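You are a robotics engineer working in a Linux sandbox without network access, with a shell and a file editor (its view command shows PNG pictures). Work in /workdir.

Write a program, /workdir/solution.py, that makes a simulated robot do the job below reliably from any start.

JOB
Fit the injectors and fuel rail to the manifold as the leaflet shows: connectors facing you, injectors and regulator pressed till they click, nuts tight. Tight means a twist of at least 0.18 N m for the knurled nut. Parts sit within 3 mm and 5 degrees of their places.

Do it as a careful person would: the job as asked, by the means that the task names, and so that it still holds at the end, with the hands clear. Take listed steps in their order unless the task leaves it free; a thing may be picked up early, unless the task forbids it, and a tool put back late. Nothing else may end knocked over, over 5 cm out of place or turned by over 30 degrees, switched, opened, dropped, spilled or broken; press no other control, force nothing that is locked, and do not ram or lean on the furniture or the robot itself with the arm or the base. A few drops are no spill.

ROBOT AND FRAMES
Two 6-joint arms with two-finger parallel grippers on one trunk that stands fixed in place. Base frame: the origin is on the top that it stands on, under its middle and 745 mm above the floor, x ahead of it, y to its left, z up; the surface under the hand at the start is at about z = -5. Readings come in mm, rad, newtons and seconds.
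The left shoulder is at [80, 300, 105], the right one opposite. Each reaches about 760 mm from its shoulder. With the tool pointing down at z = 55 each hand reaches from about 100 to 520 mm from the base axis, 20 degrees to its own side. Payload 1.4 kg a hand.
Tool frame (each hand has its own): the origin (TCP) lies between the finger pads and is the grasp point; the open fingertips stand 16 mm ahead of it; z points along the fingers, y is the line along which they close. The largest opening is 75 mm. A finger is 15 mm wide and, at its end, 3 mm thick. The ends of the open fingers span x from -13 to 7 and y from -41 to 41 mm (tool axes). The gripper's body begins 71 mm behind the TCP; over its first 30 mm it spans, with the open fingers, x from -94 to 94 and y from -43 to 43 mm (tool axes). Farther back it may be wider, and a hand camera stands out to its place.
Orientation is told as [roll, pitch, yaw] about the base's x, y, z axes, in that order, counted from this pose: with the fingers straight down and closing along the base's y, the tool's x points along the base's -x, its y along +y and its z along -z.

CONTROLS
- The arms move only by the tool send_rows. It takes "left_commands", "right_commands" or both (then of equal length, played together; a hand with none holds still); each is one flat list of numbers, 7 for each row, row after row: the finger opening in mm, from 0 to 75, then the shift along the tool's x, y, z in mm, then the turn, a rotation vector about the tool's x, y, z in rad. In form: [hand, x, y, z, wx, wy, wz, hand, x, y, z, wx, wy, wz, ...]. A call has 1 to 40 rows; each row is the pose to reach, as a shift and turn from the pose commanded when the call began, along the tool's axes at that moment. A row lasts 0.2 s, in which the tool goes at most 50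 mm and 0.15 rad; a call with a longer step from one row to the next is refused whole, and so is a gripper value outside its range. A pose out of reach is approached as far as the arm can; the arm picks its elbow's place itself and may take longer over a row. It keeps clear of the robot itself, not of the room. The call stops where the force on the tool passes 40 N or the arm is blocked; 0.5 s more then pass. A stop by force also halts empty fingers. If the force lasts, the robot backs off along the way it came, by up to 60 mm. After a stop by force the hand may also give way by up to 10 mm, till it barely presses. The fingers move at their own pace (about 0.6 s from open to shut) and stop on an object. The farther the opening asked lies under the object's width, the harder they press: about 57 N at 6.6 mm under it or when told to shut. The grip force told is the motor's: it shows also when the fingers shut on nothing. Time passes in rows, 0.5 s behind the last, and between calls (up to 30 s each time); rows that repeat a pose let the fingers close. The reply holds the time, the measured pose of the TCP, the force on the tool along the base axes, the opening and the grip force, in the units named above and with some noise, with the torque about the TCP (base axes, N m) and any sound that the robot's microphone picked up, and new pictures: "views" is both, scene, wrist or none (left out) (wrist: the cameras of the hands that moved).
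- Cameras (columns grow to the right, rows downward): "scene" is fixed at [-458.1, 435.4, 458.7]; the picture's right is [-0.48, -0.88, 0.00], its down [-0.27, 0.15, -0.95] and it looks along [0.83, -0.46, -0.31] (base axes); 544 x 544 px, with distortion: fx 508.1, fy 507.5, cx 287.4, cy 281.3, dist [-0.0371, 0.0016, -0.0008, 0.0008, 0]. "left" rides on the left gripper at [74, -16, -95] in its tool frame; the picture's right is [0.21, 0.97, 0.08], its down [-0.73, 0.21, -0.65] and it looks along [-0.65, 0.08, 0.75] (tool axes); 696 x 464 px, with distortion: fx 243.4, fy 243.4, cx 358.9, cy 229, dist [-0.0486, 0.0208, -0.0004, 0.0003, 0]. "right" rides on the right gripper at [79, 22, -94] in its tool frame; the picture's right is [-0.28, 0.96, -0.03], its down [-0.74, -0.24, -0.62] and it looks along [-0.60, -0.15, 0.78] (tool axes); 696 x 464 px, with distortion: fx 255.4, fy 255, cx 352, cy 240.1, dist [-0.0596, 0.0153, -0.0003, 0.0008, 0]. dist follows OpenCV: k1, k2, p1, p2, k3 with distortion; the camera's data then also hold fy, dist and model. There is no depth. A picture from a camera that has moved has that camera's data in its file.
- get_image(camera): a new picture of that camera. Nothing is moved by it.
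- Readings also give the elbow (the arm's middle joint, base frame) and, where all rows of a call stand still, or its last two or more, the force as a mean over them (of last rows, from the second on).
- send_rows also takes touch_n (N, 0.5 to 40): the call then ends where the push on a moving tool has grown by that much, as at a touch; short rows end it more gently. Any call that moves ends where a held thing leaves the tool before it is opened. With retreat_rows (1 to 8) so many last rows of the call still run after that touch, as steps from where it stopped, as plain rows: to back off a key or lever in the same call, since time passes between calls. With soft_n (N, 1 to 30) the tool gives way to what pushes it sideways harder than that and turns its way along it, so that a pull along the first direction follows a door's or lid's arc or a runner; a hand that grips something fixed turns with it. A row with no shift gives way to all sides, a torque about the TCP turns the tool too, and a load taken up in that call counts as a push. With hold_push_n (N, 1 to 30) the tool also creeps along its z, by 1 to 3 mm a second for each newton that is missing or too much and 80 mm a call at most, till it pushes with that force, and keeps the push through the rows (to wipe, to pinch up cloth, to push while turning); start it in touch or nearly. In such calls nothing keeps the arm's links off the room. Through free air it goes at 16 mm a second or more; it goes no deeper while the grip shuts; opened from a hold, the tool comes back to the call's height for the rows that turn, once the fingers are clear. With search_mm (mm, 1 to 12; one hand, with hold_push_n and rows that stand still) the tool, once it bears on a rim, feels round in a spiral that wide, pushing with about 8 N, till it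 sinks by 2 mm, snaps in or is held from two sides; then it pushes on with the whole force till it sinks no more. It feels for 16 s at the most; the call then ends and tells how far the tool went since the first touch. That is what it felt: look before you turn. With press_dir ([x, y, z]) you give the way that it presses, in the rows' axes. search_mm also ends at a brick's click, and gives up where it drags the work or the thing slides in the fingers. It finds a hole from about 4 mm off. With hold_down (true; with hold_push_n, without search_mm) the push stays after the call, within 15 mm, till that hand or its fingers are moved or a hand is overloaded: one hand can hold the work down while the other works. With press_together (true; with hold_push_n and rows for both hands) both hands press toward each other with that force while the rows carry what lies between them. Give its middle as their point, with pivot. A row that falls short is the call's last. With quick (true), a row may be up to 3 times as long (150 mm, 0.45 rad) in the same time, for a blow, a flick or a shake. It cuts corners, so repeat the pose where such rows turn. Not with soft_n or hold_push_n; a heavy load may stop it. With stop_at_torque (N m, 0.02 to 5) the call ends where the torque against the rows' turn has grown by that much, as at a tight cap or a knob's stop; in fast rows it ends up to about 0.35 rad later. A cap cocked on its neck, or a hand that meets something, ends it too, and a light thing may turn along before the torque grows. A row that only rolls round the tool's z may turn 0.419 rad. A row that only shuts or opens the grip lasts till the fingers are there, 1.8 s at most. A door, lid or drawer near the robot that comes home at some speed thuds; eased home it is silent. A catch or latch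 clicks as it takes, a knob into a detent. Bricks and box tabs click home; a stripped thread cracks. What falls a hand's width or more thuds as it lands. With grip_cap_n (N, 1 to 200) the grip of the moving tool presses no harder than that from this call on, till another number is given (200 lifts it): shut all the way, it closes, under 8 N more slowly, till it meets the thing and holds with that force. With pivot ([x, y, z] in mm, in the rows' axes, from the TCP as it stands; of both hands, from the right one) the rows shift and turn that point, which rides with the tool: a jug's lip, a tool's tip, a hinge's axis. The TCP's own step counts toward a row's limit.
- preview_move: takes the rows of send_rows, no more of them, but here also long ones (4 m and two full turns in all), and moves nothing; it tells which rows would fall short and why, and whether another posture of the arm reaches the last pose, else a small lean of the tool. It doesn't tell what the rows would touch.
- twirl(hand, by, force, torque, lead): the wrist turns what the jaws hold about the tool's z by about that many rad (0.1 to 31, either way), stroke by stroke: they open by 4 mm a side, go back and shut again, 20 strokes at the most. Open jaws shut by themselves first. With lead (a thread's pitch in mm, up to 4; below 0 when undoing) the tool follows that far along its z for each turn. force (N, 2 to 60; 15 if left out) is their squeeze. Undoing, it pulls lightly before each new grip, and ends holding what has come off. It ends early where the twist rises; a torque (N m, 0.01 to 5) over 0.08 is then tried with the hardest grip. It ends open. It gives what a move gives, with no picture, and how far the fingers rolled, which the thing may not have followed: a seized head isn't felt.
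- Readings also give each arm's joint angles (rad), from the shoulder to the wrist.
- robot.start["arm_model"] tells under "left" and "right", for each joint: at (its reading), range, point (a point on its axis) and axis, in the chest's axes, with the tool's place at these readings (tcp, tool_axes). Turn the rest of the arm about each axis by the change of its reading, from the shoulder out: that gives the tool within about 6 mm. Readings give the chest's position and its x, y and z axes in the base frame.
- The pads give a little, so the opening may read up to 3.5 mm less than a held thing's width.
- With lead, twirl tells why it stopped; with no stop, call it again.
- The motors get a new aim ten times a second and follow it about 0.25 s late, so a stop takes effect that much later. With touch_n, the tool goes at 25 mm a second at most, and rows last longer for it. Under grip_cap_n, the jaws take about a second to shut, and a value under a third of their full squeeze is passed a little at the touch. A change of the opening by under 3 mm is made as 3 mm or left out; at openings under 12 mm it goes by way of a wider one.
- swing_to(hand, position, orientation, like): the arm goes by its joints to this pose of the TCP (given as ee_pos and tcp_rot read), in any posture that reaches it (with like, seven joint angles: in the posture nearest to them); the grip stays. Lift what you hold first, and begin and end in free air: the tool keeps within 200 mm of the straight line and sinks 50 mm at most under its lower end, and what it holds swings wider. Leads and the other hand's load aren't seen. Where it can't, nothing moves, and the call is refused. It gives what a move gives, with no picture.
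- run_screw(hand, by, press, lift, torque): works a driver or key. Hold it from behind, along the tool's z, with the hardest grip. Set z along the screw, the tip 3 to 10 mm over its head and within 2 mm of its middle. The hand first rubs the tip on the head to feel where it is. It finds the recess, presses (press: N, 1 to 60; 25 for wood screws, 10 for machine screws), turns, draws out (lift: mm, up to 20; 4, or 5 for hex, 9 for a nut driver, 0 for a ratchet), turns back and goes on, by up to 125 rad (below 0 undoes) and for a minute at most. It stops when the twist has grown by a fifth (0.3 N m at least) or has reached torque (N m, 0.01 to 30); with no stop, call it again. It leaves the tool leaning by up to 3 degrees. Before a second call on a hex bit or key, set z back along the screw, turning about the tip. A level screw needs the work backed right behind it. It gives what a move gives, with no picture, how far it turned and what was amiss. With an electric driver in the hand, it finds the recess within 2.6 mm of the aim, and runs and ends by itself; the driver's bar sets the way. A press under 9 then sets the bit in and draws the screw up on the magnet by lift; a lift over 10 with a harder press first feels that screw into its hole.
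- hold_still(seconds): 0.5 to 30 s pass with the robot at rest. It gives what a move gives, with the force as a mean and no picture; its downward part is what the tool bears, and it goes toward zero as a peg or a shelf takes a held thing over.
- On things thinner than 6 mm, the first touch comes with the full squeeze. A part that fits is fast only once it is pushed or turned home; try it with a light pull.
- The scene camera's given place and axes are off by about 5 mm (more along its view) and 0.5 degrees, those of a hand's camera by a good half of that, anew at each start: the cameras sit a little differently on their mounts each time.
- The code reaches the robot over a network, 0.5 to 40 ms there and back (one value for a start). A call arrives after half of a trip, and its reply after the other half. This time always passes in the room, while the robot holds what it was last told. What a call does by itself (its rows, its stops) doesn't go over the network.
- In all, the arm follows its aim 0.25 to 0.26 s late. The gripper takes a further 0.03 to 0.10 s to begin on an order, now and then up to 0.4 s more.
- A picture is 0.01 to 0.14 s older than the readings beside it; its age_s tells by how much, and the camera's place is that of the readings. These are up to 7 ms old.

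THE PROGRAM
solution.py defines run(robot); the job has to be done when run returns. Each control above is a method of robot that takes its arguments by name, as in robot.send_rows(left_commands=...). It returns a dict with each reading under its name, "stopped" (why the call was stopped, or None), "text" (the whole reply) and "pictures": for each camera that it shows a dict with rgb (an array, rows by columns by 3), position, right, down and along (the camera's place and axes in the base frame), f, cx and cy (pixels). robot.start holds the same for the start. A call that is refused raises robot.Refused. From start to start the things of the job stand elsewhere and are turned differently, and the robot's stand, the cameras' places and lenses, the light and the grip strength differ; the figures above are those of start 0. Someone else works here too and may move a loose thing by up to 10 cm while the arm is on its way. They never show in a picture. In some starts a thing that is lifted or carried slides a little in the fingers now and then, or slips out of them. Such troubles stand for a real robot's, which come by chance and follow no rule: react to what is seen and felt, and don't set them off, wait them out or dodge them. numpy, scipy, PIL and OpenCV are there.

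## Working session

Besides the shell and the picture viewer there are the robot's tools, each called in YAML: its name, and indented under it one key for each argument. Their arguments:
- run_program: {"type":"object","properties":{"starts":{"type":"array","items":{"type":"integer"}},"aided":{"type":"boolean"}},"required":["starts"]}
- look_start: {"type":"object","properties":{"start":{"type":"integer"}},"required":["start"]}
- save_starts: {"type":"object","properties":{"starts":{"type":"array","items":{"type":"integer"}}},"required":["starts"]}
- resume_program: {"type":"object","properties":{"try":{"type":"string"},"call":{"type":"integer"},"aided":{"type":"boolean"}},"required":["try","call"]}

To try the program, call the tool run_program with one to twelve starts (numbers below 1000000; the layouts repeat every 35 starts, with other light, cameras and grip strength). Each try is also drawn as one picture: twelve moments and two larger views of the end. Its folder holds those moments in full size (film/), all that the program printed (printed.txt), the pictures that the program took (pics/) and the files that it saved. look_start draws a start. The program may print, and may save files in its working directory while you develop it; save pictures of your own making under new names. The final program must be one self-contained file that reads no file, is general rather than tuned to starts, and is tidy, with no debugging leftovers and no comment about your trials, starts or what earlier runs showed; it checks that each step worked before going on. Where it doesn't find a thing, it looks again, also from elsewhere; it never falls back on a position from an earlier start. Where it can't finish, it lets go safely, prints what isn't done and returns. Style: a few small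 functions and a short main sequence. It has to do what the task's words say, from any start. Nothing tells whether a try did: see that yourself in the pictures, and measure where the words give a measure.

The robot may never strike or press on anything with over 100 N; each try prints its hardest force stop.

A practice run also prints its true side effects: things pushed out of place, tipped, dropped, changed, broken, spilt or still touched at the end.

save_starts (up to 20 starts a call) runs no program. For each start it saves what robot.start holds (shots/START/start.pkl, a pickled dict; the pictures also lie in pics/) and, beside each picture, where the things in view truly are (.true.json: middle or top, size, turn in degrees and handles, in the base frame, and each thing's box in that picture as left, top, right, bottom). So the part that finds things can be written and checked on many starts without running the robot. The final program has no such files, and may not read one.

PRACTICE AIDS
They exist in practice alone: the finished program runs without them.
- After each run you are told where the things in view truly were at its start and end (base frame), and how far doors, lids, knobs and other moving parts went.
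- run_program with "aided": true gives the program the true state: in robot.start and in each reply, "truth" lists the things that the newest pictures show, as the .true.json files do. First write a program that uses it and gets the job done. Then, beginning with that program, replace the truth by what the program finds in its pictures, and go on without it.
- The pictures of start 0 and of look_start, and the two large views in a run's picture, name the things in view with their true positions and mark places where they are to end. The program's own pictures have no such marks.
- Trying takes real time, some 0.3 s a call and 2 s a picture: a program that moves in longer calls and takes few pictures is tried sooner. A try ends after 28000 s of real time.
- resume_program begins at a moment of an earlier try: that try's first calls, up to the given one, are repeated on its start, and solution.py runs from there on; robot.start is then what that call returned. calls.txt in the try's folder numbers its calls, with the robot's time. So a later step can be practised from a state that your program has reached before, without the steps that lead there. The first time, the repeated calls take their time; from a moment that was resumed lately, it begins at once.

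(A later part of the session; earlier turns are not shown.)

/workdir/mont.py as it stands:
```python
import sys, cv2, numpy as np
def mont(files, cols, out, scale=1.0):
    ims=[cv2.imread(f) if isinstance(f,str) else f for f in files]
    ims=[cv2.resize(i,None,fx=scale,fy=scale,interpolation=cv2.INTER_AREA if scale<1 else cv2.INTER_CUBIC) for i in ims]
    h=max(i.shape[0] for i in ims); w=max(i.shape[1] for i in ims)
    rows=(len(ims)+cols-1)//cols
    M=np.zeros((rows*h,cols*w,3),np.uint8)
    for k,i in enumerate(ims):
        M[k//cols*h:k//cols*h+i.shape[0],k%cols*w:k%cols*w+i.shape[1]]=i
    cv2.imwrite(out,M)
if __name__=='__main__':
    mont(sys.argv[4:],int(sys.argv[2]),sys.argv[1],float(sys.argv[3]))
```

```bash
cd /workdir; cat > kin.py <<'E'
import numpy as np, pickle
from scipy.spatial.transform import Rotation as Rot
R0=np.diag([-1.,1,-1])
def rpy(r): return Rot.from_euler('xyz',r).as_matrix()@R0
def to_rpy(R): return Rot.from_matrix(R@R0).as_euler('xyz')
def rotv(v):
    a=np.linalg.norm(v)
    if a<1e-12: return np.eye(3)
    k=np.asarray(v)/a; K=np.array([[0,-k[2],k[1]],[k[2],0,-k[0]],[-k[1],k[0],0]])
    return np.eye(3)+np.sin(a)*K+(1-np.cos(a))*K@K
def logm(R): return Rot.from_matrix(R).as_rotvec()
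IDX=[0,1,3,4,5,6]
class Kin:
    def __init__(s,start,h):
        m=start['arm_model'][h]; c=np.array(start['chest position'])
        s.at=np.array(m['at'])[IDX]; s.rng=np.array(m['range'])[IDX]
        s.pt=np.array(m['point'])[IDX]+c; s.ax=np.array(m['axis'])[IDX]; s.ax/=np.linalg.norm(s.ax,axis=1)[:,None]
        s.tcp=np.array(m['tcp'])+c; u,_,v=np.linalg.svd(np.array(m['tool_axes']).T); s.R=u@v
    def fk(s,q,full=False):
        R=np.eye(3);t=np.zeros(3);P=[];A=[]
        for i in range(6):
            P.append(R@s.pt[i]+t);A.append(R@s.ax[i])
            Ri=rotv(s.ax[i]*(q[i]-s.at[i]))
            t=t+R@(s.pt[i]-Ri@s.pt[i]);R=R@Ri
        if full: return R@s.tcp+t,R@s.R,np.array(P),np.array(A)
        return R@s.tcp+t,R@s.R
    def ik(s,p,R,q=None,it=40):
        q=s.at.copy() if q is None else np.array(q,float)
        for _ in range(it):
            pp,RR,P,A=s.fk(q,True)
            e=np.r_[p-pp,200*logm(R@RR.T)]
            if np.linalg.norm(e)<.05:break
            J=np.r_[np.cross(A,pp-P).T,200*A.T]
            dq=np.linalg.solve(J.T@J+25*np.eye(6),J.T@e)
            q=q+dq*min(1,.5/np.abs(dq).max())
        return q,np.linalg.norm(e),np.minimum(q-s.rng[:,0],s.rng[:,1]-q)
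E
python3 - <<'E'
from kin import *
s=pickle.load(open('shots/1/start.pkl','rb'))
k=Kin(s,'left')
print(k.pt,k.ax,k.rng)
for pitch in (0.6,0.3,0,-0.2,-0.4,-0.6,-0.9,-1.2,-1.57):
  print('pitch',pitch)
  for z in (300,250,200,175,150,125,100,50,10):
    row=''
    for r in range(50,760,25):
        q,e,m=k.ik(np.array([60+r,300,z]),rpy([0,pitch,0]))
        row+=' ' if e>1 else ('#' if m.min()>0 else str(np.argmin(m)+1))
    print('%4d'%z,row)
print('    ',''.join('|' if r%100==0 else ' ' for r in range(50,760,25)))
E
```

```text
[[ 59.9 300.   64.1]
 [ 79.9 299.8 105. ]
 [190.9 298.7 344.6]
 [442.6 296.3 361. ]
 [481.2 295.9 286.5]
 [441.3 296.1 251.7]] [[ 0.          0.         -1.        ]
 [ 0.00959956  0.99995392  0.        ]
 [ 0.00959956  0.99995392  0.        ]
 [ 0.00959956  0.99995392  0.        ]
 [ 0.99988192 -0.00959983 -0.01199978]
 [ 0.01210004  0.00690002  0.99990298]] [[-2.58309  3.01942]
 [-1.53589  2.05949]
 [ 0.03491  3.05433]
 [-1.53589  1.53589]
 [ 0.03491  3.10669]
 [-2.05949  2.05949]]
pitch 0.6
 300 4444444                      
 250 444444444                    
 200 4444444444                   
 175 44444444444                  
 150 44444444444                  
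 125 444444444444                 
 100 444444444444                 
  50 ########44444                
  10 ##########444                
pitch 0.3
 300 4444444                      
 250 4444444444                   
 200 44444444444                  
 175 444444444444                 
 150 4444444444444                
 125 444####444444                
 100 ##########4444               
  50 ############44               
  10 ##############4              
pitch 0
 300 444444444                    
 250 44444444444                  
 200 4444444444444                
 175 44444####44444               
 150 444#########444              
 125 4#############4              
 100 ###############4             
  50 #################            
  10 #################            
pitch -0.2
 300 4444444444                   
 250 4444444444444                
 200 4444#########44              
 175 444############4             
 150 4###############4            
 125 4################            
 100 ##################           
  50 ###################          
  10 ###################          
pitch -0.4
 300 4444444444444                
 250 44444#########4              
 200 44###############            
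 175 4#################           
 150 4##################          
 125 ###################          
 100 ####################         
  50 #####################        
  10 #####################        
pitch -0.6
 300 444444#########              
 250 444###############           
 200 4###################         
 175 4###################         
 150 #####################        
 125 ######################       
 100 ######################       
  50 2######################      
  10 22#####################      
pitch -0.9
 300 44##################         
 250 4#####################       
 200 #######################      
 175 ########################     
 150 ########################     
 125 22#######################    
 100 222######################    
  50 2222######################   
  10 22222#####################   
pitch -1.2
 300 ########################     
 250 #########################    
 200 22########################   
 175 2222#######################  
 150 22222######################  
 125 22222######################  
 100 222222###################### 
  50 222222233################### 
  10 22222223333################# 
pitch -1.57
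 300 22#########################  
 250 22222####################### 
 200 2222222######################
 175 22222222#####################
 150 22222222#####################
 125 22222222333##################
 100 222222223333#################
  50 22222222344444444############
  10 2222223334444444444##########
       |   |   |   |   |   |   |  
```

```bash
cd /workdir; cat > probe_lib.py <<'E'
class Arm:
    def __init__(s,robot,h):
        s.r=robot;s.h=h;s.k=Kin(robot.start,h);s.last=robot.start;s.g=75.
        s.cp=s.p.copy();s.cR=s.R.copy()
    @property
    def p(s): return np.array(s.last[s.h+'_ee_pos'],float)
    @property
    def R(s): return rpy(s.last[s.h+'_tcp_rot'])
    @property
    def q(s): return np.array(s.last[s.h+'_joint angles'])[IDX]
    def go(s,p=None,R=None,g=None,step=30,ang=.12,hold=0,**kw):
        p=s.cp if p is None else np.array(p,float);R=s.cR if R is None else R
        if g is not None:s.g=g
        d=s.cR.T@(p-s.cp);w=logm(s.cR.T@R)
        n=int(max(1,np.ceil(np.linalg.norm(d)/step),np.ceil(np.linalg.norm(w)/ang)))
        rows=[]
        for i in list(range(1,n+1))+[n]*hold: rows+=[s.g,*(d*i/n),*(w*i/n)]
        s.last=s.r.send_rows(**{s.h+'_commands':[float(x) for x in rows]},**kw)
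        s.cp=p.copy();s.cR=R.copy()
        print(s.h,'cmd',np.round(p,1),np.round(to_rpy(R),3),'err',np.round(s.p-p,1),np.round(logm(s.R@R.T),3),'F',s.last[s.h+'_ft_force'],s.last['stopped'])
        LOG.append(s.last)
        return s.last
    def pic(s):
        r=s.r.get_image(camera=s.h);r['state']={k:v for k,v in s.last.items() if k!='pictures'};LOG.append(r);return r
LOG=[]
E
cat > p1.py <<'E'
def run(robot):
    np.set_printoptions(suppress=True)
    L=Arm(robot,'left');Rr=Arm(robot,'right')
    for p,o in [((380,250,200),(0,-0.4,-0.2)),((450,150,230),(0,-0.45,0.1)),((470,150,200),(0,-0.45,0.15)),((480,60,200),(0,-0.45,0.15)),((500,-20,200),(0,-0.45,0.15)),((530,60,200),(0,-0.45,0.15)),((510,160,200),(0,-0.45,0.15)),((510,160,130),(0,-0.45,0.15)),((400,300,180),(0,-0.3,0))]:
        print(L.k.ik(np.array(p),rpy(o)))
        L.go(p,rpy(o));r=L.pic()
    print(L.last['text']);print(r.keys())
    for p,o in [((450,-200,200),(0,-0.4,0.1)),((540,-60,200),(0,-0.45,0.15)),((540,-60,160),(0,-0.45,0.15)),((400,-50,170),(0,-0.1,0.1)),((300,-50,120),(0,0.1,0.1)),((300,-200,120),(0,0.1,0.1))]:
        print(Rr.k.ik(np.array(p),rpy(o)))
        Rr.go(p,rpy(o));Rr.pic()
    pickle.dump(LOG,open('log.pkl','wb'))
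E
cat kin.py probe_lib.py p1.py > solution.py
```

```text
(no output)
```

run_program:
  starts: [1]
  aided: true

```text
start 1: the program ran to its end; ended at 20 s after 30 calls; force stops 0; side effects: none; picture: runs/004_start1/film.png
truly, at the start (base frame, mm): injector seal middle [407.0, 311.0, 1.0], turned -155.0 degrees; injector seal middle [186.0, 238.0, 1.0], turned 130.0 degrees; injector seal middle [111.0, -56.0, 1.0], turned -12.0 degrees; injector seal middle [251.0, 224.0, 1.0], turned 132.0 degrees; fuel rail middle [248.0, -72.0, 20.0], turned -80.0 degrees; rail spacer middle [495.0, -430.0, 30.0], turned -70.0 degrees; rail spacer middle [517.0, -23.0, 30.0], turned 126.0 degrees; orange injector middle [144.0, 318.0, 5.0], turned 10.0 degrees; orange injector middle [107.0, 166.0, 5.0], turned 137.0 degrees; orange injector middle [223.0, 158.0, 5.0], turned 106.0 degrees; orange injector middle [311.0, -59.0, 9.0], turned 177.0 degrees; knurled nut middle [462.0, -227.0, 3.0], turned 24.0 degrees; pressure regulator middle [304.0, -335.0, 16.0], turned 32.0 degrees; injector stand middle [372.0, 261.0, 10.0], turned -43.0 degrees; regulator stand middle [384.0, -275.0, 6.0], turned -67.0 degrees; leaflet middle [632.0, 56.0, 127.0], turned -81.0 degrees
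truly, at the end (base frame, mm): injector seal middle [407.0, 311.0, 1.0], turned -155.0 degrees; injector seal middle [186.0, 238.0, 1.0], turned 130.0 degrees; injector seal middle [111.0, -56.0, 1.0], turned -12.0 degrees; injector seal middle [251.0, 224.0, 1.0], turned 132.0 degrees; fuel rail middle [248.0, -72.0, 20.0], turned -80.0 degrees; rail spacer middle [495.0, -430.0, 30.0], turned -70.0 degrees; rail spacer middle [517.0, -23.0, 30.0], turned 126.0 degrees; orange injector middle [144.0, 318.0, 5.0], turned 10.0 degrees; orange injector middle [107.0, 166.0, 5.0], turned 137.0 degrees; orange injector middle [223.0, 158.0, 5.0], turned 106.0 degrees; orange injector middle [311.0, -59.0, 9.0], turned 177.0 degrees; knurled nut middle [180.0, -106.0, 3.0], turned -116.0 degrees; knurled nut middle [462.0, -227.0, 3.0], turned 24.0 degrees; pressure regulator middle [304.0, -335.0, 16.0], turned 32.0 degrees; regulator stand middle [384.0, -275.0, 6.0], turned -67.0 degrees; injector stand middle [372.0, 261.0, 10.0], turned -43.0 degrees
.2, 365.0]
right_ee_pos: [397.1, -295.1, 123.6]
right_tcp_rot: [0.007, 0.016, 0.002]
right_ft_force: [-0.3, 0.0, 0.4]
right_torque: [-0.01, -0.02, 0.01]
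right_gripper_width: 75.1
right_finger_force: 0.1
right_joint angles: [0.01, 0.445, 0.0, 1.288, 1.424, 1.564, 0.009]
right_elbow: [193.9, -299.0, 342.9]
left joints allow a turn about the tool's z of: [1.745, -2.443]
chest position: [-0.1, -0.0, 105.0]
chest axes: [[1.0, 0.0, 0.0], [0.0, 1.0, 0.0], [0.0, 0.0, 1.0]]
dict_keys(['stopped', 'text', 'taken', 'truth', 'pictures', 'state'])
(array([0.26052345, 0.36170485, 1.09871257, 1.28573884, 1.63301177,
       0.14798686]), np.float64(0.0038138294163825204), array([2.75889655, 1.69778515, 1.06380257, 0.25015116, 1.47367823,
       1.91150314]))
right cmd [ 450. -200.  200.] [ 0.  -0.4  0.1] err [-1.9 -1.3 -9.8] [-0.006  0.037 -0.002] F [-1.5, -0.4, -1.7] None
(array([0.48349335, 0.91616324, 0.28788   , 1.4918425 , 1.7135346 ,
       0.30079624]), np.float64(52.92040444253436), array([2.53592665, 1.14332676, 0.25297   , 0.0440475 , 1.3931554 ,
       1.75869376]))
right cmd [540. -60. 200.] [ 0.   -0.45  0.15] err [-30.9 -56.3  -1.2] [ 0.018 -0.021 -0.016] F [1.4, 0.7, 0.6] None
(array([0.48349873, 0.92119936, 0.40370325, 1.38391787, 1.71357041,
       0.30194446]), np.float64(29.50592667010918), array([2.53592127, 1.13829064, 0.36879325, 0.15197213, 1.39311959,
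       1.75754554]))
right cmd [540. -60. 160.] [ 0.   -0.45  0.15] err [-40.9 -60.2  -0.6] [ 0.002  0.017 -0.017] F [2.4, 0.3, 1.1] None
(array([0.60277731, 0.96373734, 0.18287505, 1.90536697, 1.61881423,
       0.50067675]), np.float64(5.185636308619516), array([ 2.41664269,  1.09575266,  0.14796505, -0.36947697,  1.48787577,
        1.55881325]))
right cmd [400. -50. 170.] [ 0.  -0.1  0.1] err [-37.1 -61.6  -1.4] [-0.003  0.011 -0.022] F [1.8, 0.5, 1.1] None
(array([0.70614941, 0.51108433, 1.22254111, 1.49019214, 1.51388182,
       0.60373617]), np.float64(0.006693479356310944), array([2.31327059, 1.54840567, 1.18763111, 0.04569786, 1.47897182,
       1.45575383]))
right cmd [300. -50. 120.] [-0.   0.1  0.1] err [-39.9 -60.1   0.3] [-0.01   0.016 -0.02 ] F [0.6, 0.5, 0.0] None
(array([0.3394556 , 0.20398657, 1.64220266, 1.39252257, 1.54711776,
       0.23823811]), np.float64(0.012334327944028643), array([2.6799644 , 1.73987657, 1.41212734, 0.14336743, 1.51220776,
       1.82125189]))
right cmd [ 300. -200.  120.] [-0.   0.1  0.1] err [-43.1 -55.4   3.3] [ 0.002  0.019 -0.02 ] F [1.6, 0.9, 1.3] None
```

```bash
cd /workdir; ls runs/004_start1 runs/004_start1/pics | head -80; grep cmd runs/004_start1/printed.txt | head -9; head -c 600 runs/004_start1/calls.txt; python3 mont.py v/a.png 2 1 $(ls runs/004_start1/pics/*left.png | sed -n '3,8p')
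```

```text
runs/004_start1:
calls.txt
film
film.png
log.pkl
pics
printed.txt
solution.py

runs/004_start1/pics:
000_left.json
000_left.png
000_right.json
000_right.png
000_scene.json
000_scene.png
002_left.json
002_left.png
004_left.json
004_left.png
006_left.json
006_left.png
009_left.json
009_left.png
011_left.json
011_left.png
013_left.json
013_left.png
015_left.json
015_left.png
017_left.json
017_left.png
020_left.json
020_left.png
022_right.json
022_right.png
024_right.json
024_right.png
026_right.json
026_right.png
029_right.json
029_right.png
031_right.json
031_right.png
033_right.json
033_right.png
left cmd [380. 250. 200.] [ 0.  -0.4 -0.2] err [1.5 2.9 1. ] [0.001 0.007 0.012] F [0.0, 0.8, -0.2] None
left cmd [450. 150. 230.] [ 0.   -0.45  0.1 ] err [0.7 1.8 3.2] [-0.006 -0.004 -0.004] F [-2.2, 0.6, -1.8] None
left cmd [470. 150. 200.] [ 0.   -0.45  0.15] err [-2.6 -1.5  8.2] [-0.013 -0.009 -0.014] F [0.3, -0.3, 0.7] None
left cmd [480.  60. 200.] [ 0.   -0.45  0.15] err [-3.4 36.2  8.1] [-0.014 -0.02  -0.005] F [-0.7, 0.3, -0.7] None
left cmd [500. -20. 200.] [ 0.   -0.45  0.15] err [-24.3 113.4   3.5] [-0.01  -0.015 -0.003] F [0.7, -0.6, 1.3] None
left cmd [530.  60. 200.] [ 0.   -0.45  0.15] err [-23.7 111.   -6.5] [0.004 0.003 0.002] F [0.2, -0.7, 0.2] None
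left cmd [510. 160. 200.] [ 0.   -0.45  0.15] err [-22.3 108.1  -6. ] [0.002 0.001 0.004] F [1.5, 0.1, 1.2] None
left cmd [510. 160. 130.] [ 0.   -0.45  0.15] err [-22.8 108.8  -4.6] [0.002 0.001 0.003] F [1.2, -0.8, 0.6] None
left cmd [400. 300. 180.] [ 0.  -0.3  0. ] err [-20.6 111.8  -9.1] [-0.007 -0.002  0.003] F [0.9, 0.2, -0.5] None
1 1.4 s send_rows
2 1.4 s get_image
3 3.0 s send_rows
4 3.1 s get_image
5 4.0 s send_rows
6 4.0 s get_image
7 5.2 s send_rows
8 5.2 s get_image
9 6.0 s send_rows
10 6.0 s get_image
11 7.2 s send_rows
12 7.2 s get_image
13 8.5 s send_rows
14 8.6 s get_image
15 9.7 s send_rows
16 9.7 s get_image
17 11.7 s send_rows
18 11.7 s get_image
19 13.2 s send_rows
20 13.3 s get_image
21 14.7 s send_rows
22 14.8 s get_image
23 15.7 s send_rows
24 15.7 s get_image
25 17.3 s send_rows
26 17.3 s get_image
27 18.7 s send_rows
28 18.7 s get_image
29 20.4 s send_rows
30 20.5 s get_image
```

View /workdir/v/a.png

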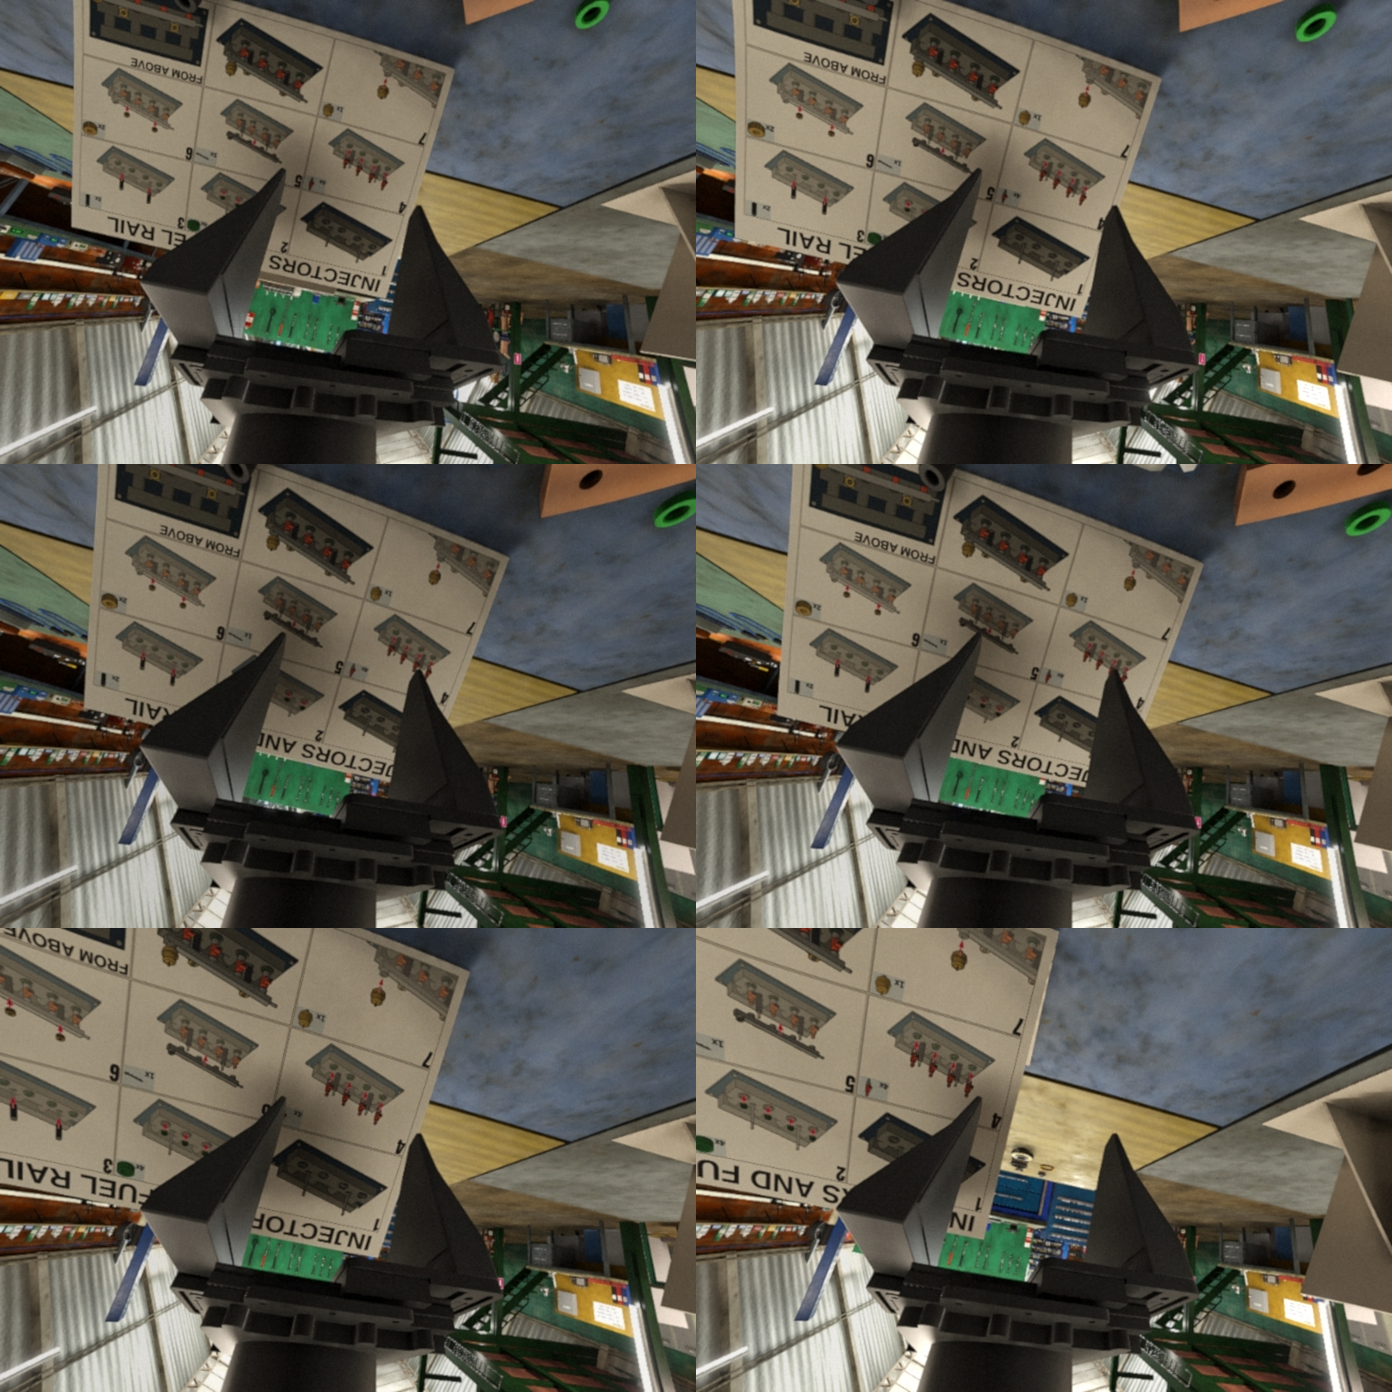

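```bash
cd /workdir; python3 - <<'E'
import cv2
from mont import mont
d='runs/004_start1/pics/'
a=cv2.imread(d+'013_left.png')[0:330,0:480][::-1,::-1]
b=cv2.imread(d+'022_right.png')[::-1,::-1]
cv2.imwrite('v/a.png',cv2.convertScaleAbs(cv2.resize(a,None,fx=3,fy=3,interpolation=cv2.INTER_CUBIC),alpha=1.6))
mont([cv2.imread(d+f'{n:03d}_right.png')[::-1,::-1].copy() for n in (22,24,26,29,31,33)],2,'v/b.png')
E
```

```text
(no output)
```

View /workdir/v/a.png

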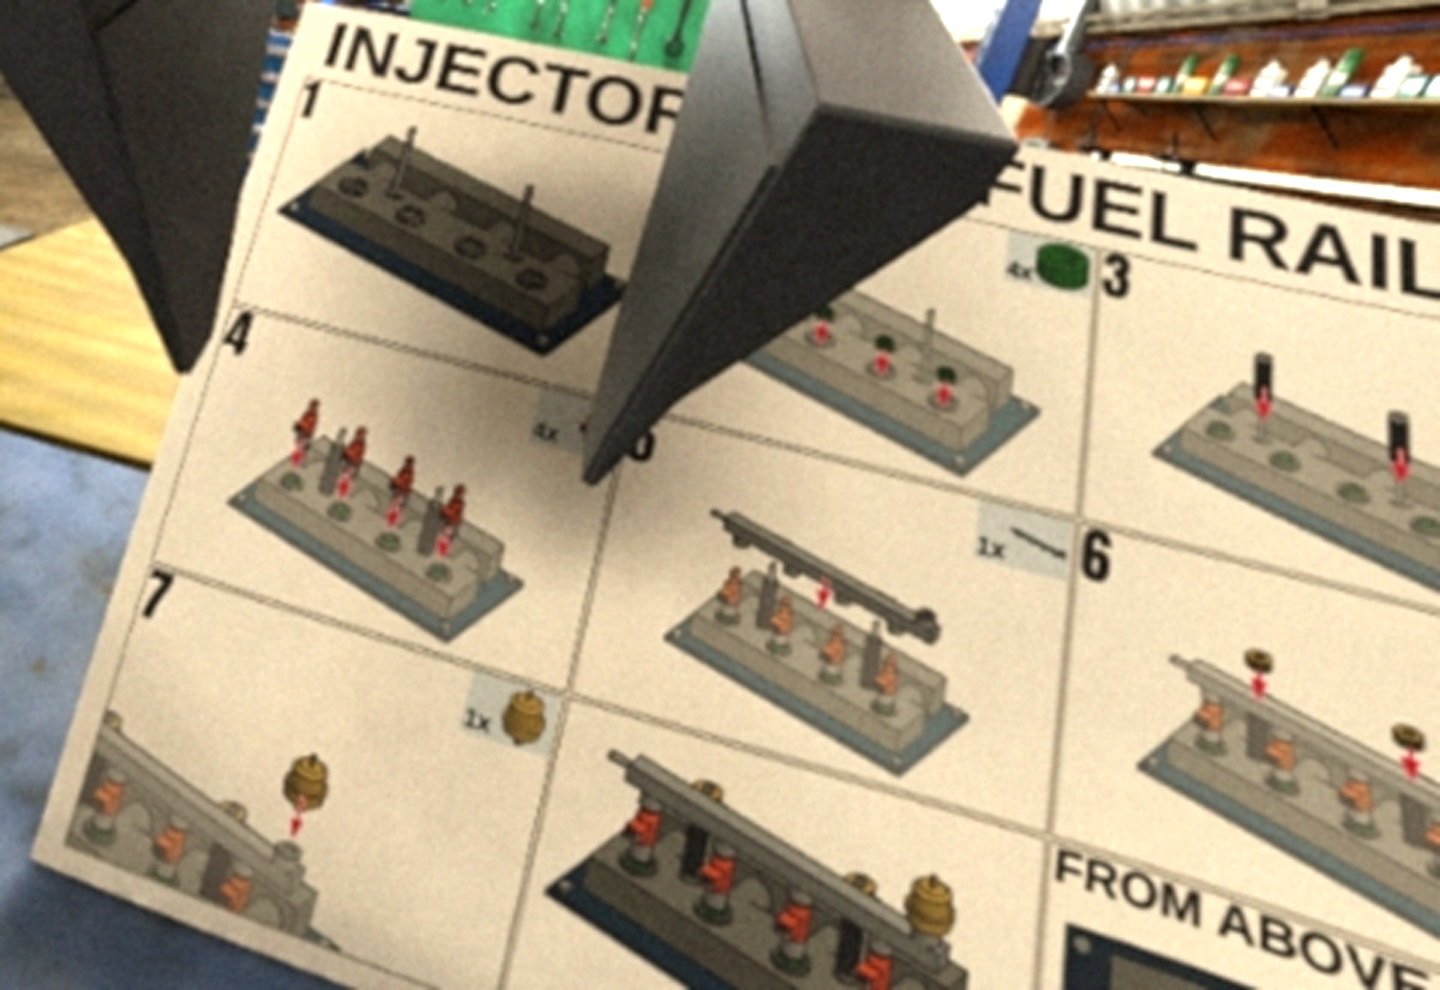

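View /workdir/v/b.png

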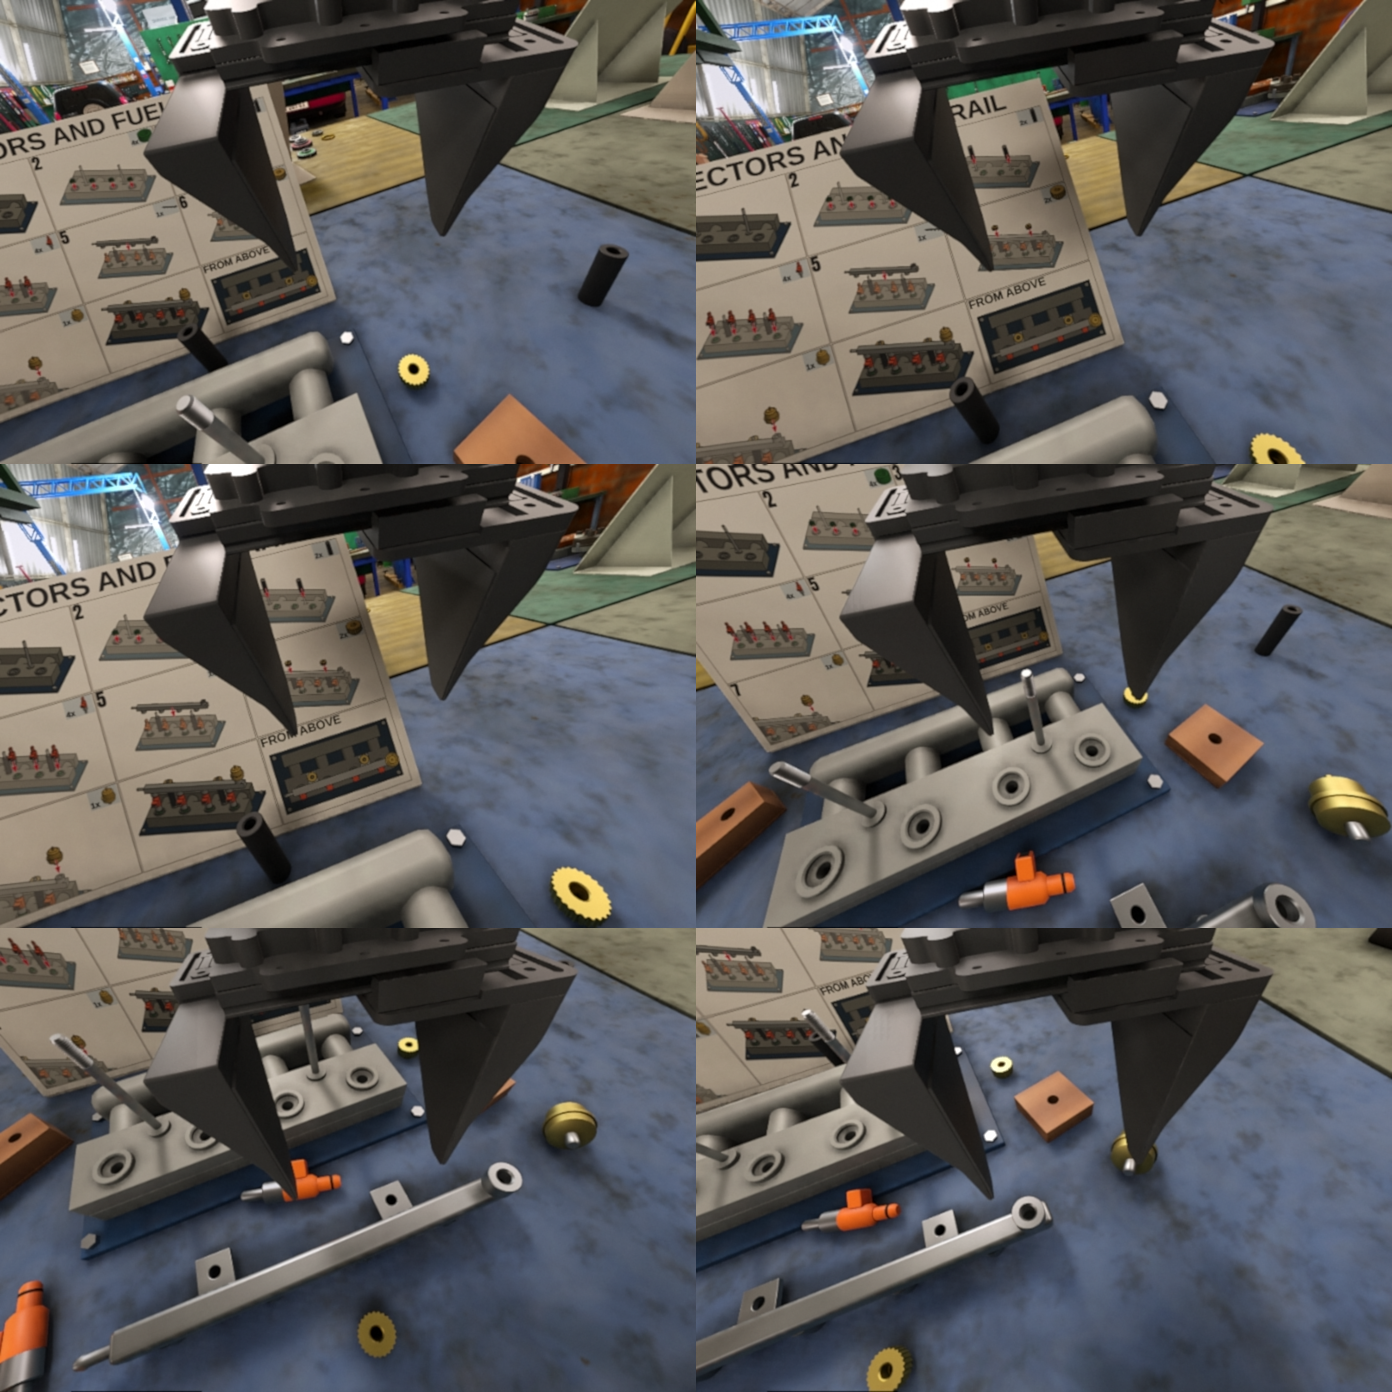

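```bash
cd /workdir; which gcc g++ cc clang; pip list 2>/dev/null | head -40; python3 --version; lscpu | grep -E "Model name|Flags" | cut -c1-200; df -h . | tail -1; du -sh runs/004_start1
```

```text
Python 3.13.15
/dev/vda        252G  1.4G   80G   2% /
26M	runs/004_start1which: no gcc in (/usr/local/sbin:/usr/local/bin:/usr/sbin:/usr/bin:/sbin:/bin)
which: no g++ in (/usr/local/sbin:/usr/local/bin:/usr/sbin:/usr/bin:/sbin:/bin)
which: no cc in (/usr/local/sbin:/usr/local/bin:/usr/sbin:/usr/bin:/sbin:/bin)
which: no clang in (/usr/local/sbin:/usr/local/bin:/usr/sbin:/usr/bin:/sbin:/bin)
bash: lscpu: command not found
```

save_starts:
  starts: [12,13,14,15,16,17,18,19,20,21,22,23,24,35,36,37,38,70,71]

```text
shots/12: start.pkl, pics/000_scene.true.json, pics/000_right.true.json, pics/000_left.true.json
shots/13: start.pkl, pics/000_scene.true.json, pics/000_right.true.json, pics/000_left.true.json
shots/14: start.pkl, pics/000_scene.true.json, pics/000_right.true.json, pics/000_left.true.json
shots/15: start.pkl, pics/000_scene.true.json, pics/000_right.true.json, pics/000_left.true.json
shots/16: start.pkl, pics/000_scene.true.json, pics/000_right.true.json, pics/000_left.true.json
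shots/17: start.pkl, pics/000_scene.true.json, pics/000_right.true.json, pics/000_left.true.json
shots/18: start.pkl, pics/000_scene.true.json, pics/000_right.true.json, pics/000_left.true.json
shots/19: start.pkl, pics/000_scene.true.json, pics/000_right.true.json, pics/000_left.true.json
shots/20: start.pkl, pics/000_scene.true.json, pics/000_right.true.json, pics/000_left.true.json
shots/21: start.pkl, pics/000_scene.true.json, pics/000_right.true.json, pics/000_left.true.json
shots/22: start.pkl, pics/000_scene.true.json, pics/000_right.true.json, pics/000_left.true.json
shots/23: start.pkl, pics/000_scene.true.json, pics/000_right.true.json, pics/000_left.true.json
shots/24: start.pkl, pics/000_scene.true.json, pics/000_right.true.json, pics/000_left.true.json
shots/35: start.pkl, pics/000_scene.true.json, pics/000_right.true.json, pics/000_left.true.json
shots/36: start.pkl, pics/000_scene.true.json, pics/000_right.true.json, pics/000_left.true.json
shots/37: start.pkl, pics/000_scene.true.json, pics/000_right.true.json, pics/000_left.true.json
shots/38: start.pkl, pics/000_scene.true.json, pics/000_right.true.json, pics/000_left.true.json
shots/70: start.pkl, pics/000_scene.true.json, pics/000_right.true.json, pics/000_left.true.json
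shots/71: start.pkl, pics/000_scene.true.json, pics/000_right.true.json, pics/000_left.true.json
```

View /workdir/v/a.png

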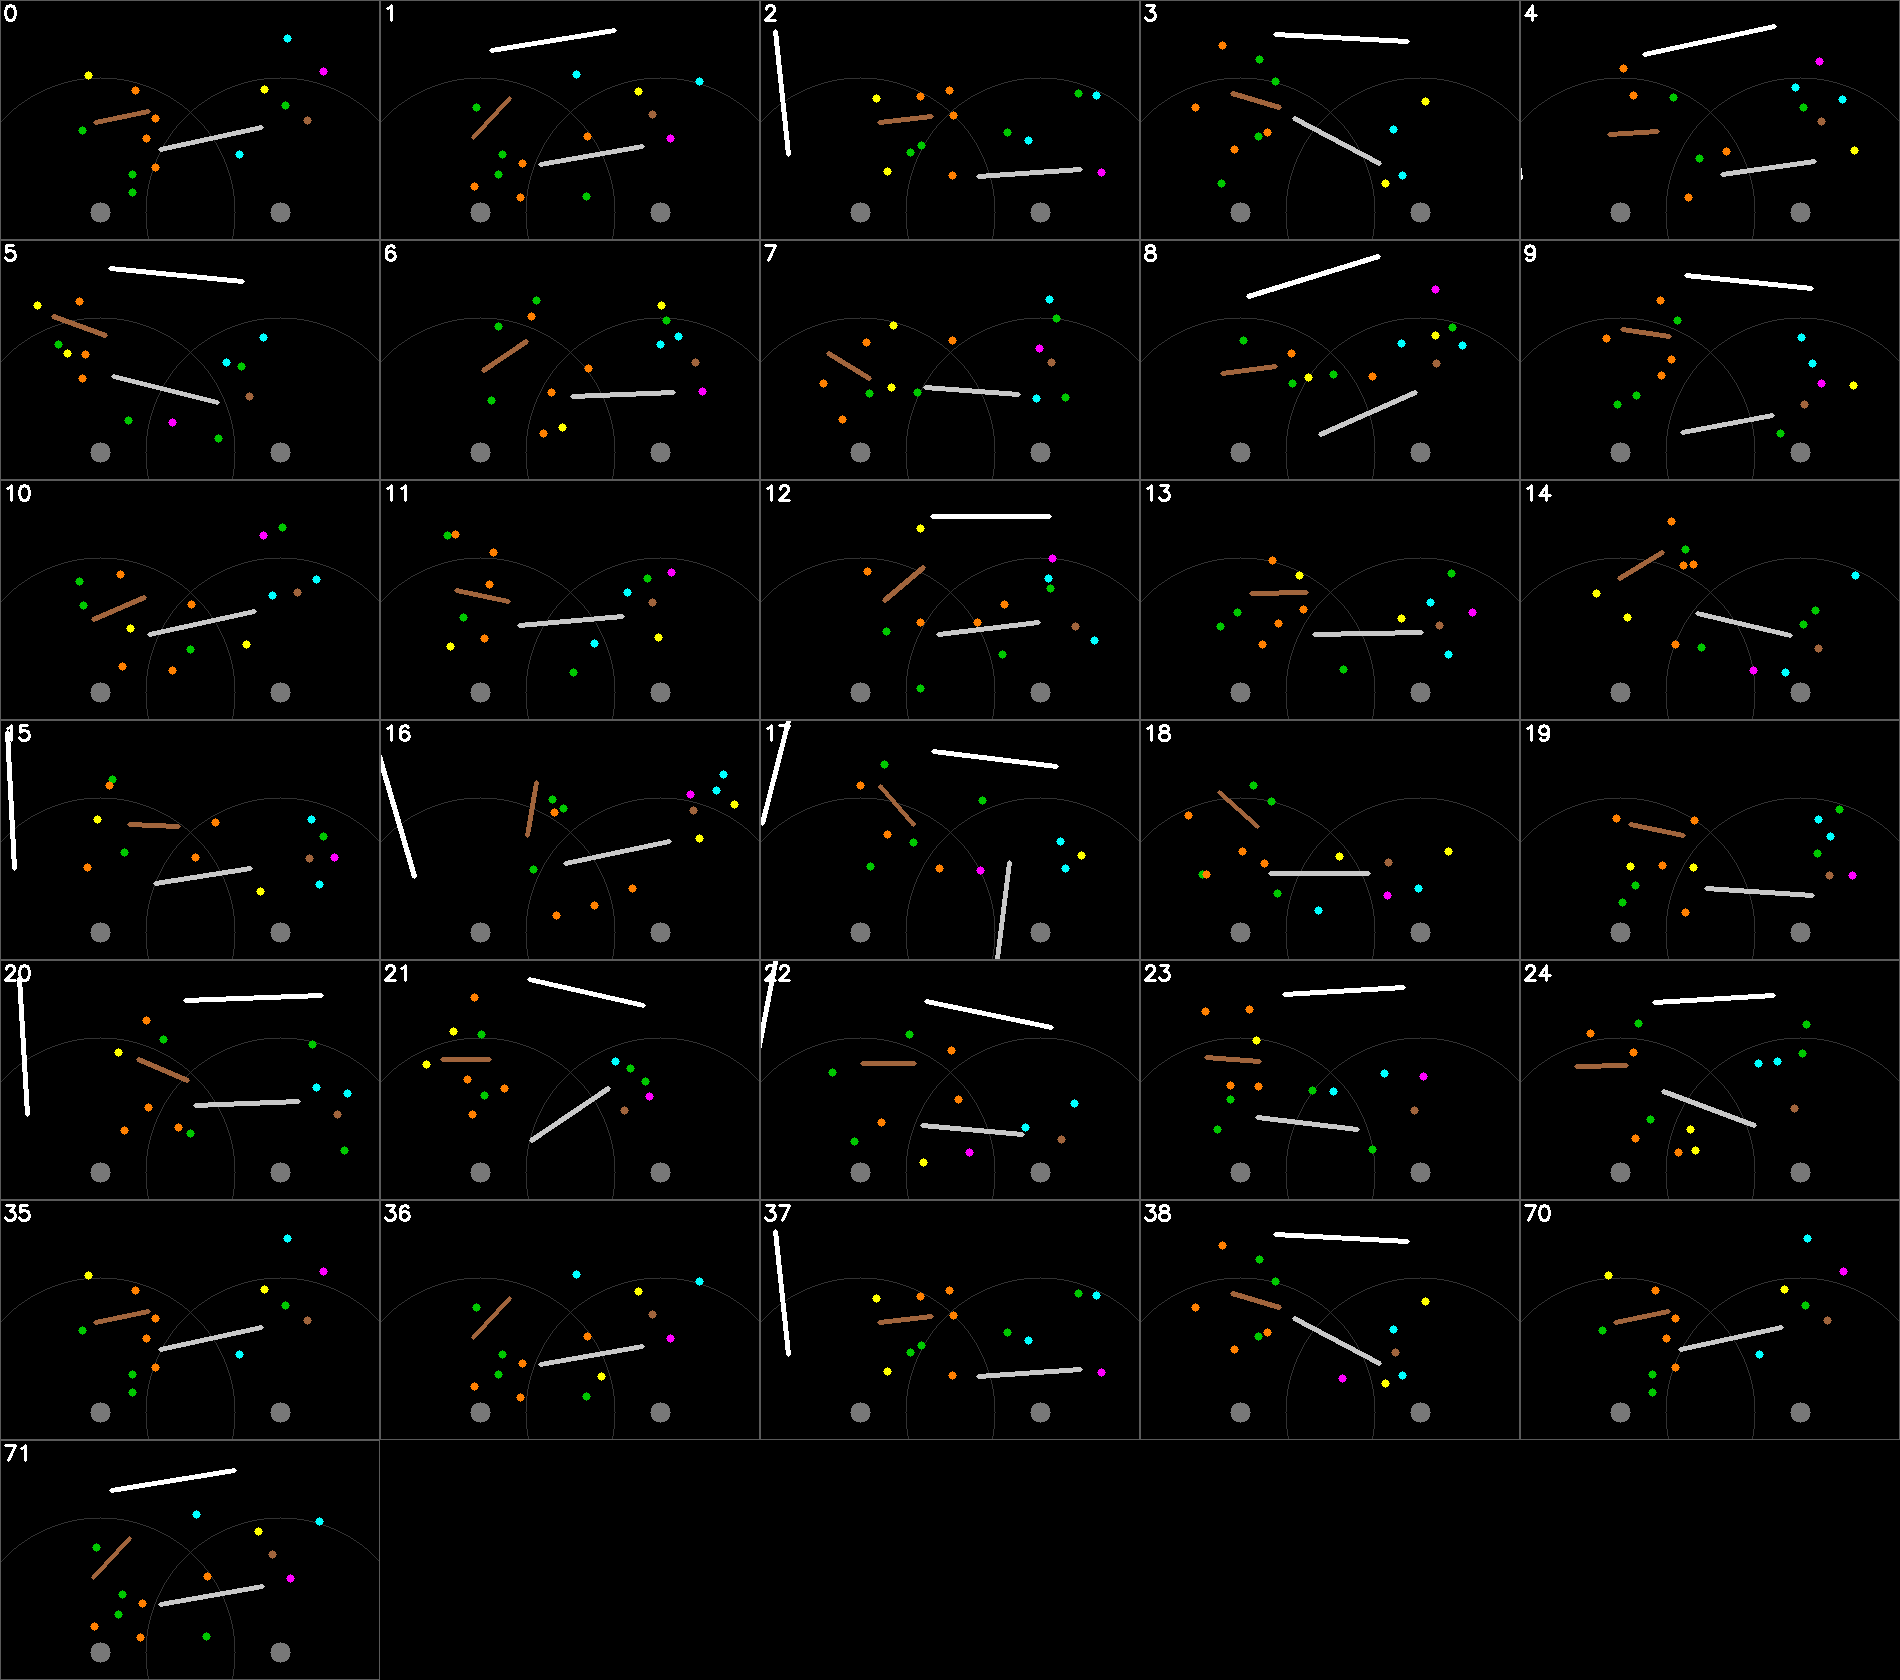

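```bash
cd /workdir; cat > probe_lib.py <<'E'
LOG=[];OUT=open('out.txt','w')
def log(*a): print(*a,file=OUT,flush=True)
def slim(r): return {k:v for k,v in r.items() if k!='pictures'}
class Arm:
    def __init__(s,robot,h):
        s.r=robot;s.h=h;s.k=Kin(robot.start,h);s.last=robot.start;s.g=75.
        s.cp=s.p.copy();s.cR=s.R.copy()
    @property
    def p(s): return np.array(s.last[s.h+'_ee_pos'],float)
    @property
    def R(s): return rpy(s.last[s.h+'_tcp_rot'])
    @property
    def q(s): return np.array(s.last[s.h+'_joint angles'])[IDX]
    def ok(s,p,R,m=.04):
        q,e,mg=s.k.ik(np.array(p,float),R);return e<1 and mg.min()>m
    def show(s,tag=''):
        log(tag,s.h,'t',s.last['t'],'cmd',np.round(s.cp,1),np.round(to_rpy(s.cR),3),'err',np.round(s.p-s.cp,1),np.round(logm(s.R@s.cR.T),3),'F',s.last[s.h+'_ft_force'],'w',s.last[s.h+'_gripper_width'],s.last['stopped'])
    def swing(s,p,R):
        s.last=s.r.swing_to(hand=s.h,position=[float(x) for x in p],orientation=[float(x) for x in to_rpy(R)])
        s.cp=np.array(p,float);s.cR=R.copy();s.show('swing')
    def go(s,p=None,R=None,g=None,step=30,ang=.12,hold=0,**kw):
        p=s.cp if p is None else np.array(p,float);R=s.cR if R is None else R
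        if g is not None:s.g=g
        d=s.cR.T@(p-s.cp);w=logm(s.cR.T@R)
        n=int(max(1,np.ceil(np.linalg.norm(d)/step),np.ceil(np.linalg.norm(w)/ang)))
        rows=[]
        for i in list(range(1,n+1))+[n]*hold: rows+=[s.g,*(d*i/n),*(w*i/n)]
        s.last=s.r.send_rows(**{s.h+'_commands':[float(x) for x in rows]},**kw)
        s.cp=p.copy();s.cR=R.copy();s.show()
        return s.last
    def pic(s,tag=''):
        r=s.r.get_image(camera=s.h)
        LOG.append(dict(hand=s.h,tag=tag,pic=r['pictures'][s.h],state=slim(s.last),truth=r.get('truth'),cp=s.cp.copy(),cR=s.cR.copy()));return r
def dump(robot): pickle.dump((slim(robot.start),LOG),open('log.pkl','wb'))
np.set_printoptions(suppress=True)
E
cat > p2.py <<'E'
def run(robot):
    L=Arm(robot,'left');A=Arm(robot,'right')
    r=robot.preview_move(right_commands=[75,0,0,-300,0,0,0]);log(slim(r))
    r=robot.preview_move(right_commands=[75,0,0,-10,0,0,0]);log(r['text'])
    A.swing((380,-250,180),rpy((0,-.2,0)));log(A.last['text'])
    A.go(hold=2);A.go(hold=2)
    A.swing((330,-150,175),rpy((0,-.1,0.3)))
    A.go(hold=2);A.pic('s')
    for ax in range(3):
        for d in (1,1,1,1,2,2,-1,-1,-1,-1,-1,-1,-2,-2,-2,4):
            A.go(A.cp+np.eye(3)[ax]*d);A.pic('step')
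    rng=np.random.default_rng(0)
    for arm,y0 in ((A,-300),(L,300)):
        n=0
        arm.go((330,y0*.5,190),rpy((0,-.3,0)))
        while n<24:
            p=np.array([rng.uniform(280,460),np.sign(y0)*rng.uniform(-60,220),rng.uniform(175,230)])
            az=np.arctan2(p[1]-y0,p[0]-60)
            R=rotv([0,0,az])@rpy((rng.uniform(-.5,.5),rng.uniform(-.7,0),0))@rotv([0,0,rng.uniform(-1.5,1.5)])
            cam=p+R@np.array([76,0,-95]);v=R.T@(np.array([390,-30,40])-cam);v/=np.linalg.norm(v)
            if v@np.array([-.33,0,.94])<.9 or not arm.ok(p,R):continue
            if not all(arm.ok(arm.cp+(p-arm.cp)*t,arm.cR@rotv(logm(arm.cR.T@R)*t),0.01) for t in(.2,.4,.6,.8)):continue
            arm.go(p,R,hold=1);arm.pic('cal');n+=1
        arm.swing((330,y0,190),rpy((0,-.3,0)))
    dump(robot)
E
cat kin.py probe_lib.py p2.py > solution.py
```

```text
(no output)
```

run_program:
  starts: [1]
  aided: true

```text
start 1: the program ran to its end; ended at 170 s after 204 calls; force stops 0; side effects: none; picture: runs/006_start1/film.png
truly, at the start (base frame, mm): injector seal middle [407.0, 311.0, 1.0], turned -155.0 degrees; injector seal middle [186.0, 238.0, 1.0], turned 130.0 degrees; injector seal middle [111.0, -56.0, 1.0], turned -12.0 degrees; injector seal middle [251.0, 224.0, 1.0], turned 132.0 degrees; fuel rail middle [248.0, -72.0, 20.0], turned -80.0 degrees; rail spacer middle [495.0, -430.0, 30.0], turned -70.0 degrees; rail spacer middle [517.0, -23.0, 30.0], turned 126.0 degrees; orange injector middle [144.0, 318.0, 5.0], turned 10.0 degrees; orange injector middle [107.0, 166.0, 5.0], turned 137.0 degrees; orange injector middle [223.0, 158.0, 5.0], turned 106.0 degrees; orange injector middle [311.0, -59.0, 9.0], turned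 177.0 degrees; knurled nut middle [462.0, -227.0, 3.0], turned 24.0 degrees; pressure regulator middle [304.0, -335.0, 16.0], turned 32.0 degrees; injector stand middle [372.0, 261.0, 10.0], turned -43.0 degrees; regulator stand middle [384.0, -275.0, 6.0], turned -67.0 degrees; leaflet middle [632.0, 56.0, 127.0], turned -81.0 degrees
truly, at the end (base frame, mm): injector seal middle [186.0, 238.0, 1.0], turned 130.0 degrees; injector seal middle [111.0, -56.0, 1.0], turned -12.0 degrees; injector seal middle [251.0, 224.0, 1.0], turned 132.0 degrees; fuel rail middle [248.0, -72.0, 20.0], turned -80.0 degrees; rail spacer middle [495.0, -430.0, 30.0], turned -70.0 degrees; rail spacer middle [517.0, -23.0, 30.0], turned 126.0 degrees; orange injector middle [144.0, 318.0, 5.0], turned 10.0 degrees; orange injector middle [107.0, 166.0, 5.0], turned 137.0 degrees; orange injector middle [223.0, 158.0, 5.0], turned 106.0 degrees; orange injector middle [311.0, -59.0, 9.0], turned 177.0 degrees; knurled nut middle [180.0, -106.0, 3.0], turned -116.0 degrees; knurled nut middle [462.0, -227.0, 3.0], turned 24.0 degrees; pressure regulator middle [304.0, -335.0, 16.0], turned 32.0 degrees; injector stand middle [372.0, 261.0, 10.0], turned -43.0 degrees; regulator stand middle [384.0, -275.0, 6.0], turned -67.0 degrees; leaflet middle [632.0, 56.0, 127.0], turned -81.0 degrees
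```

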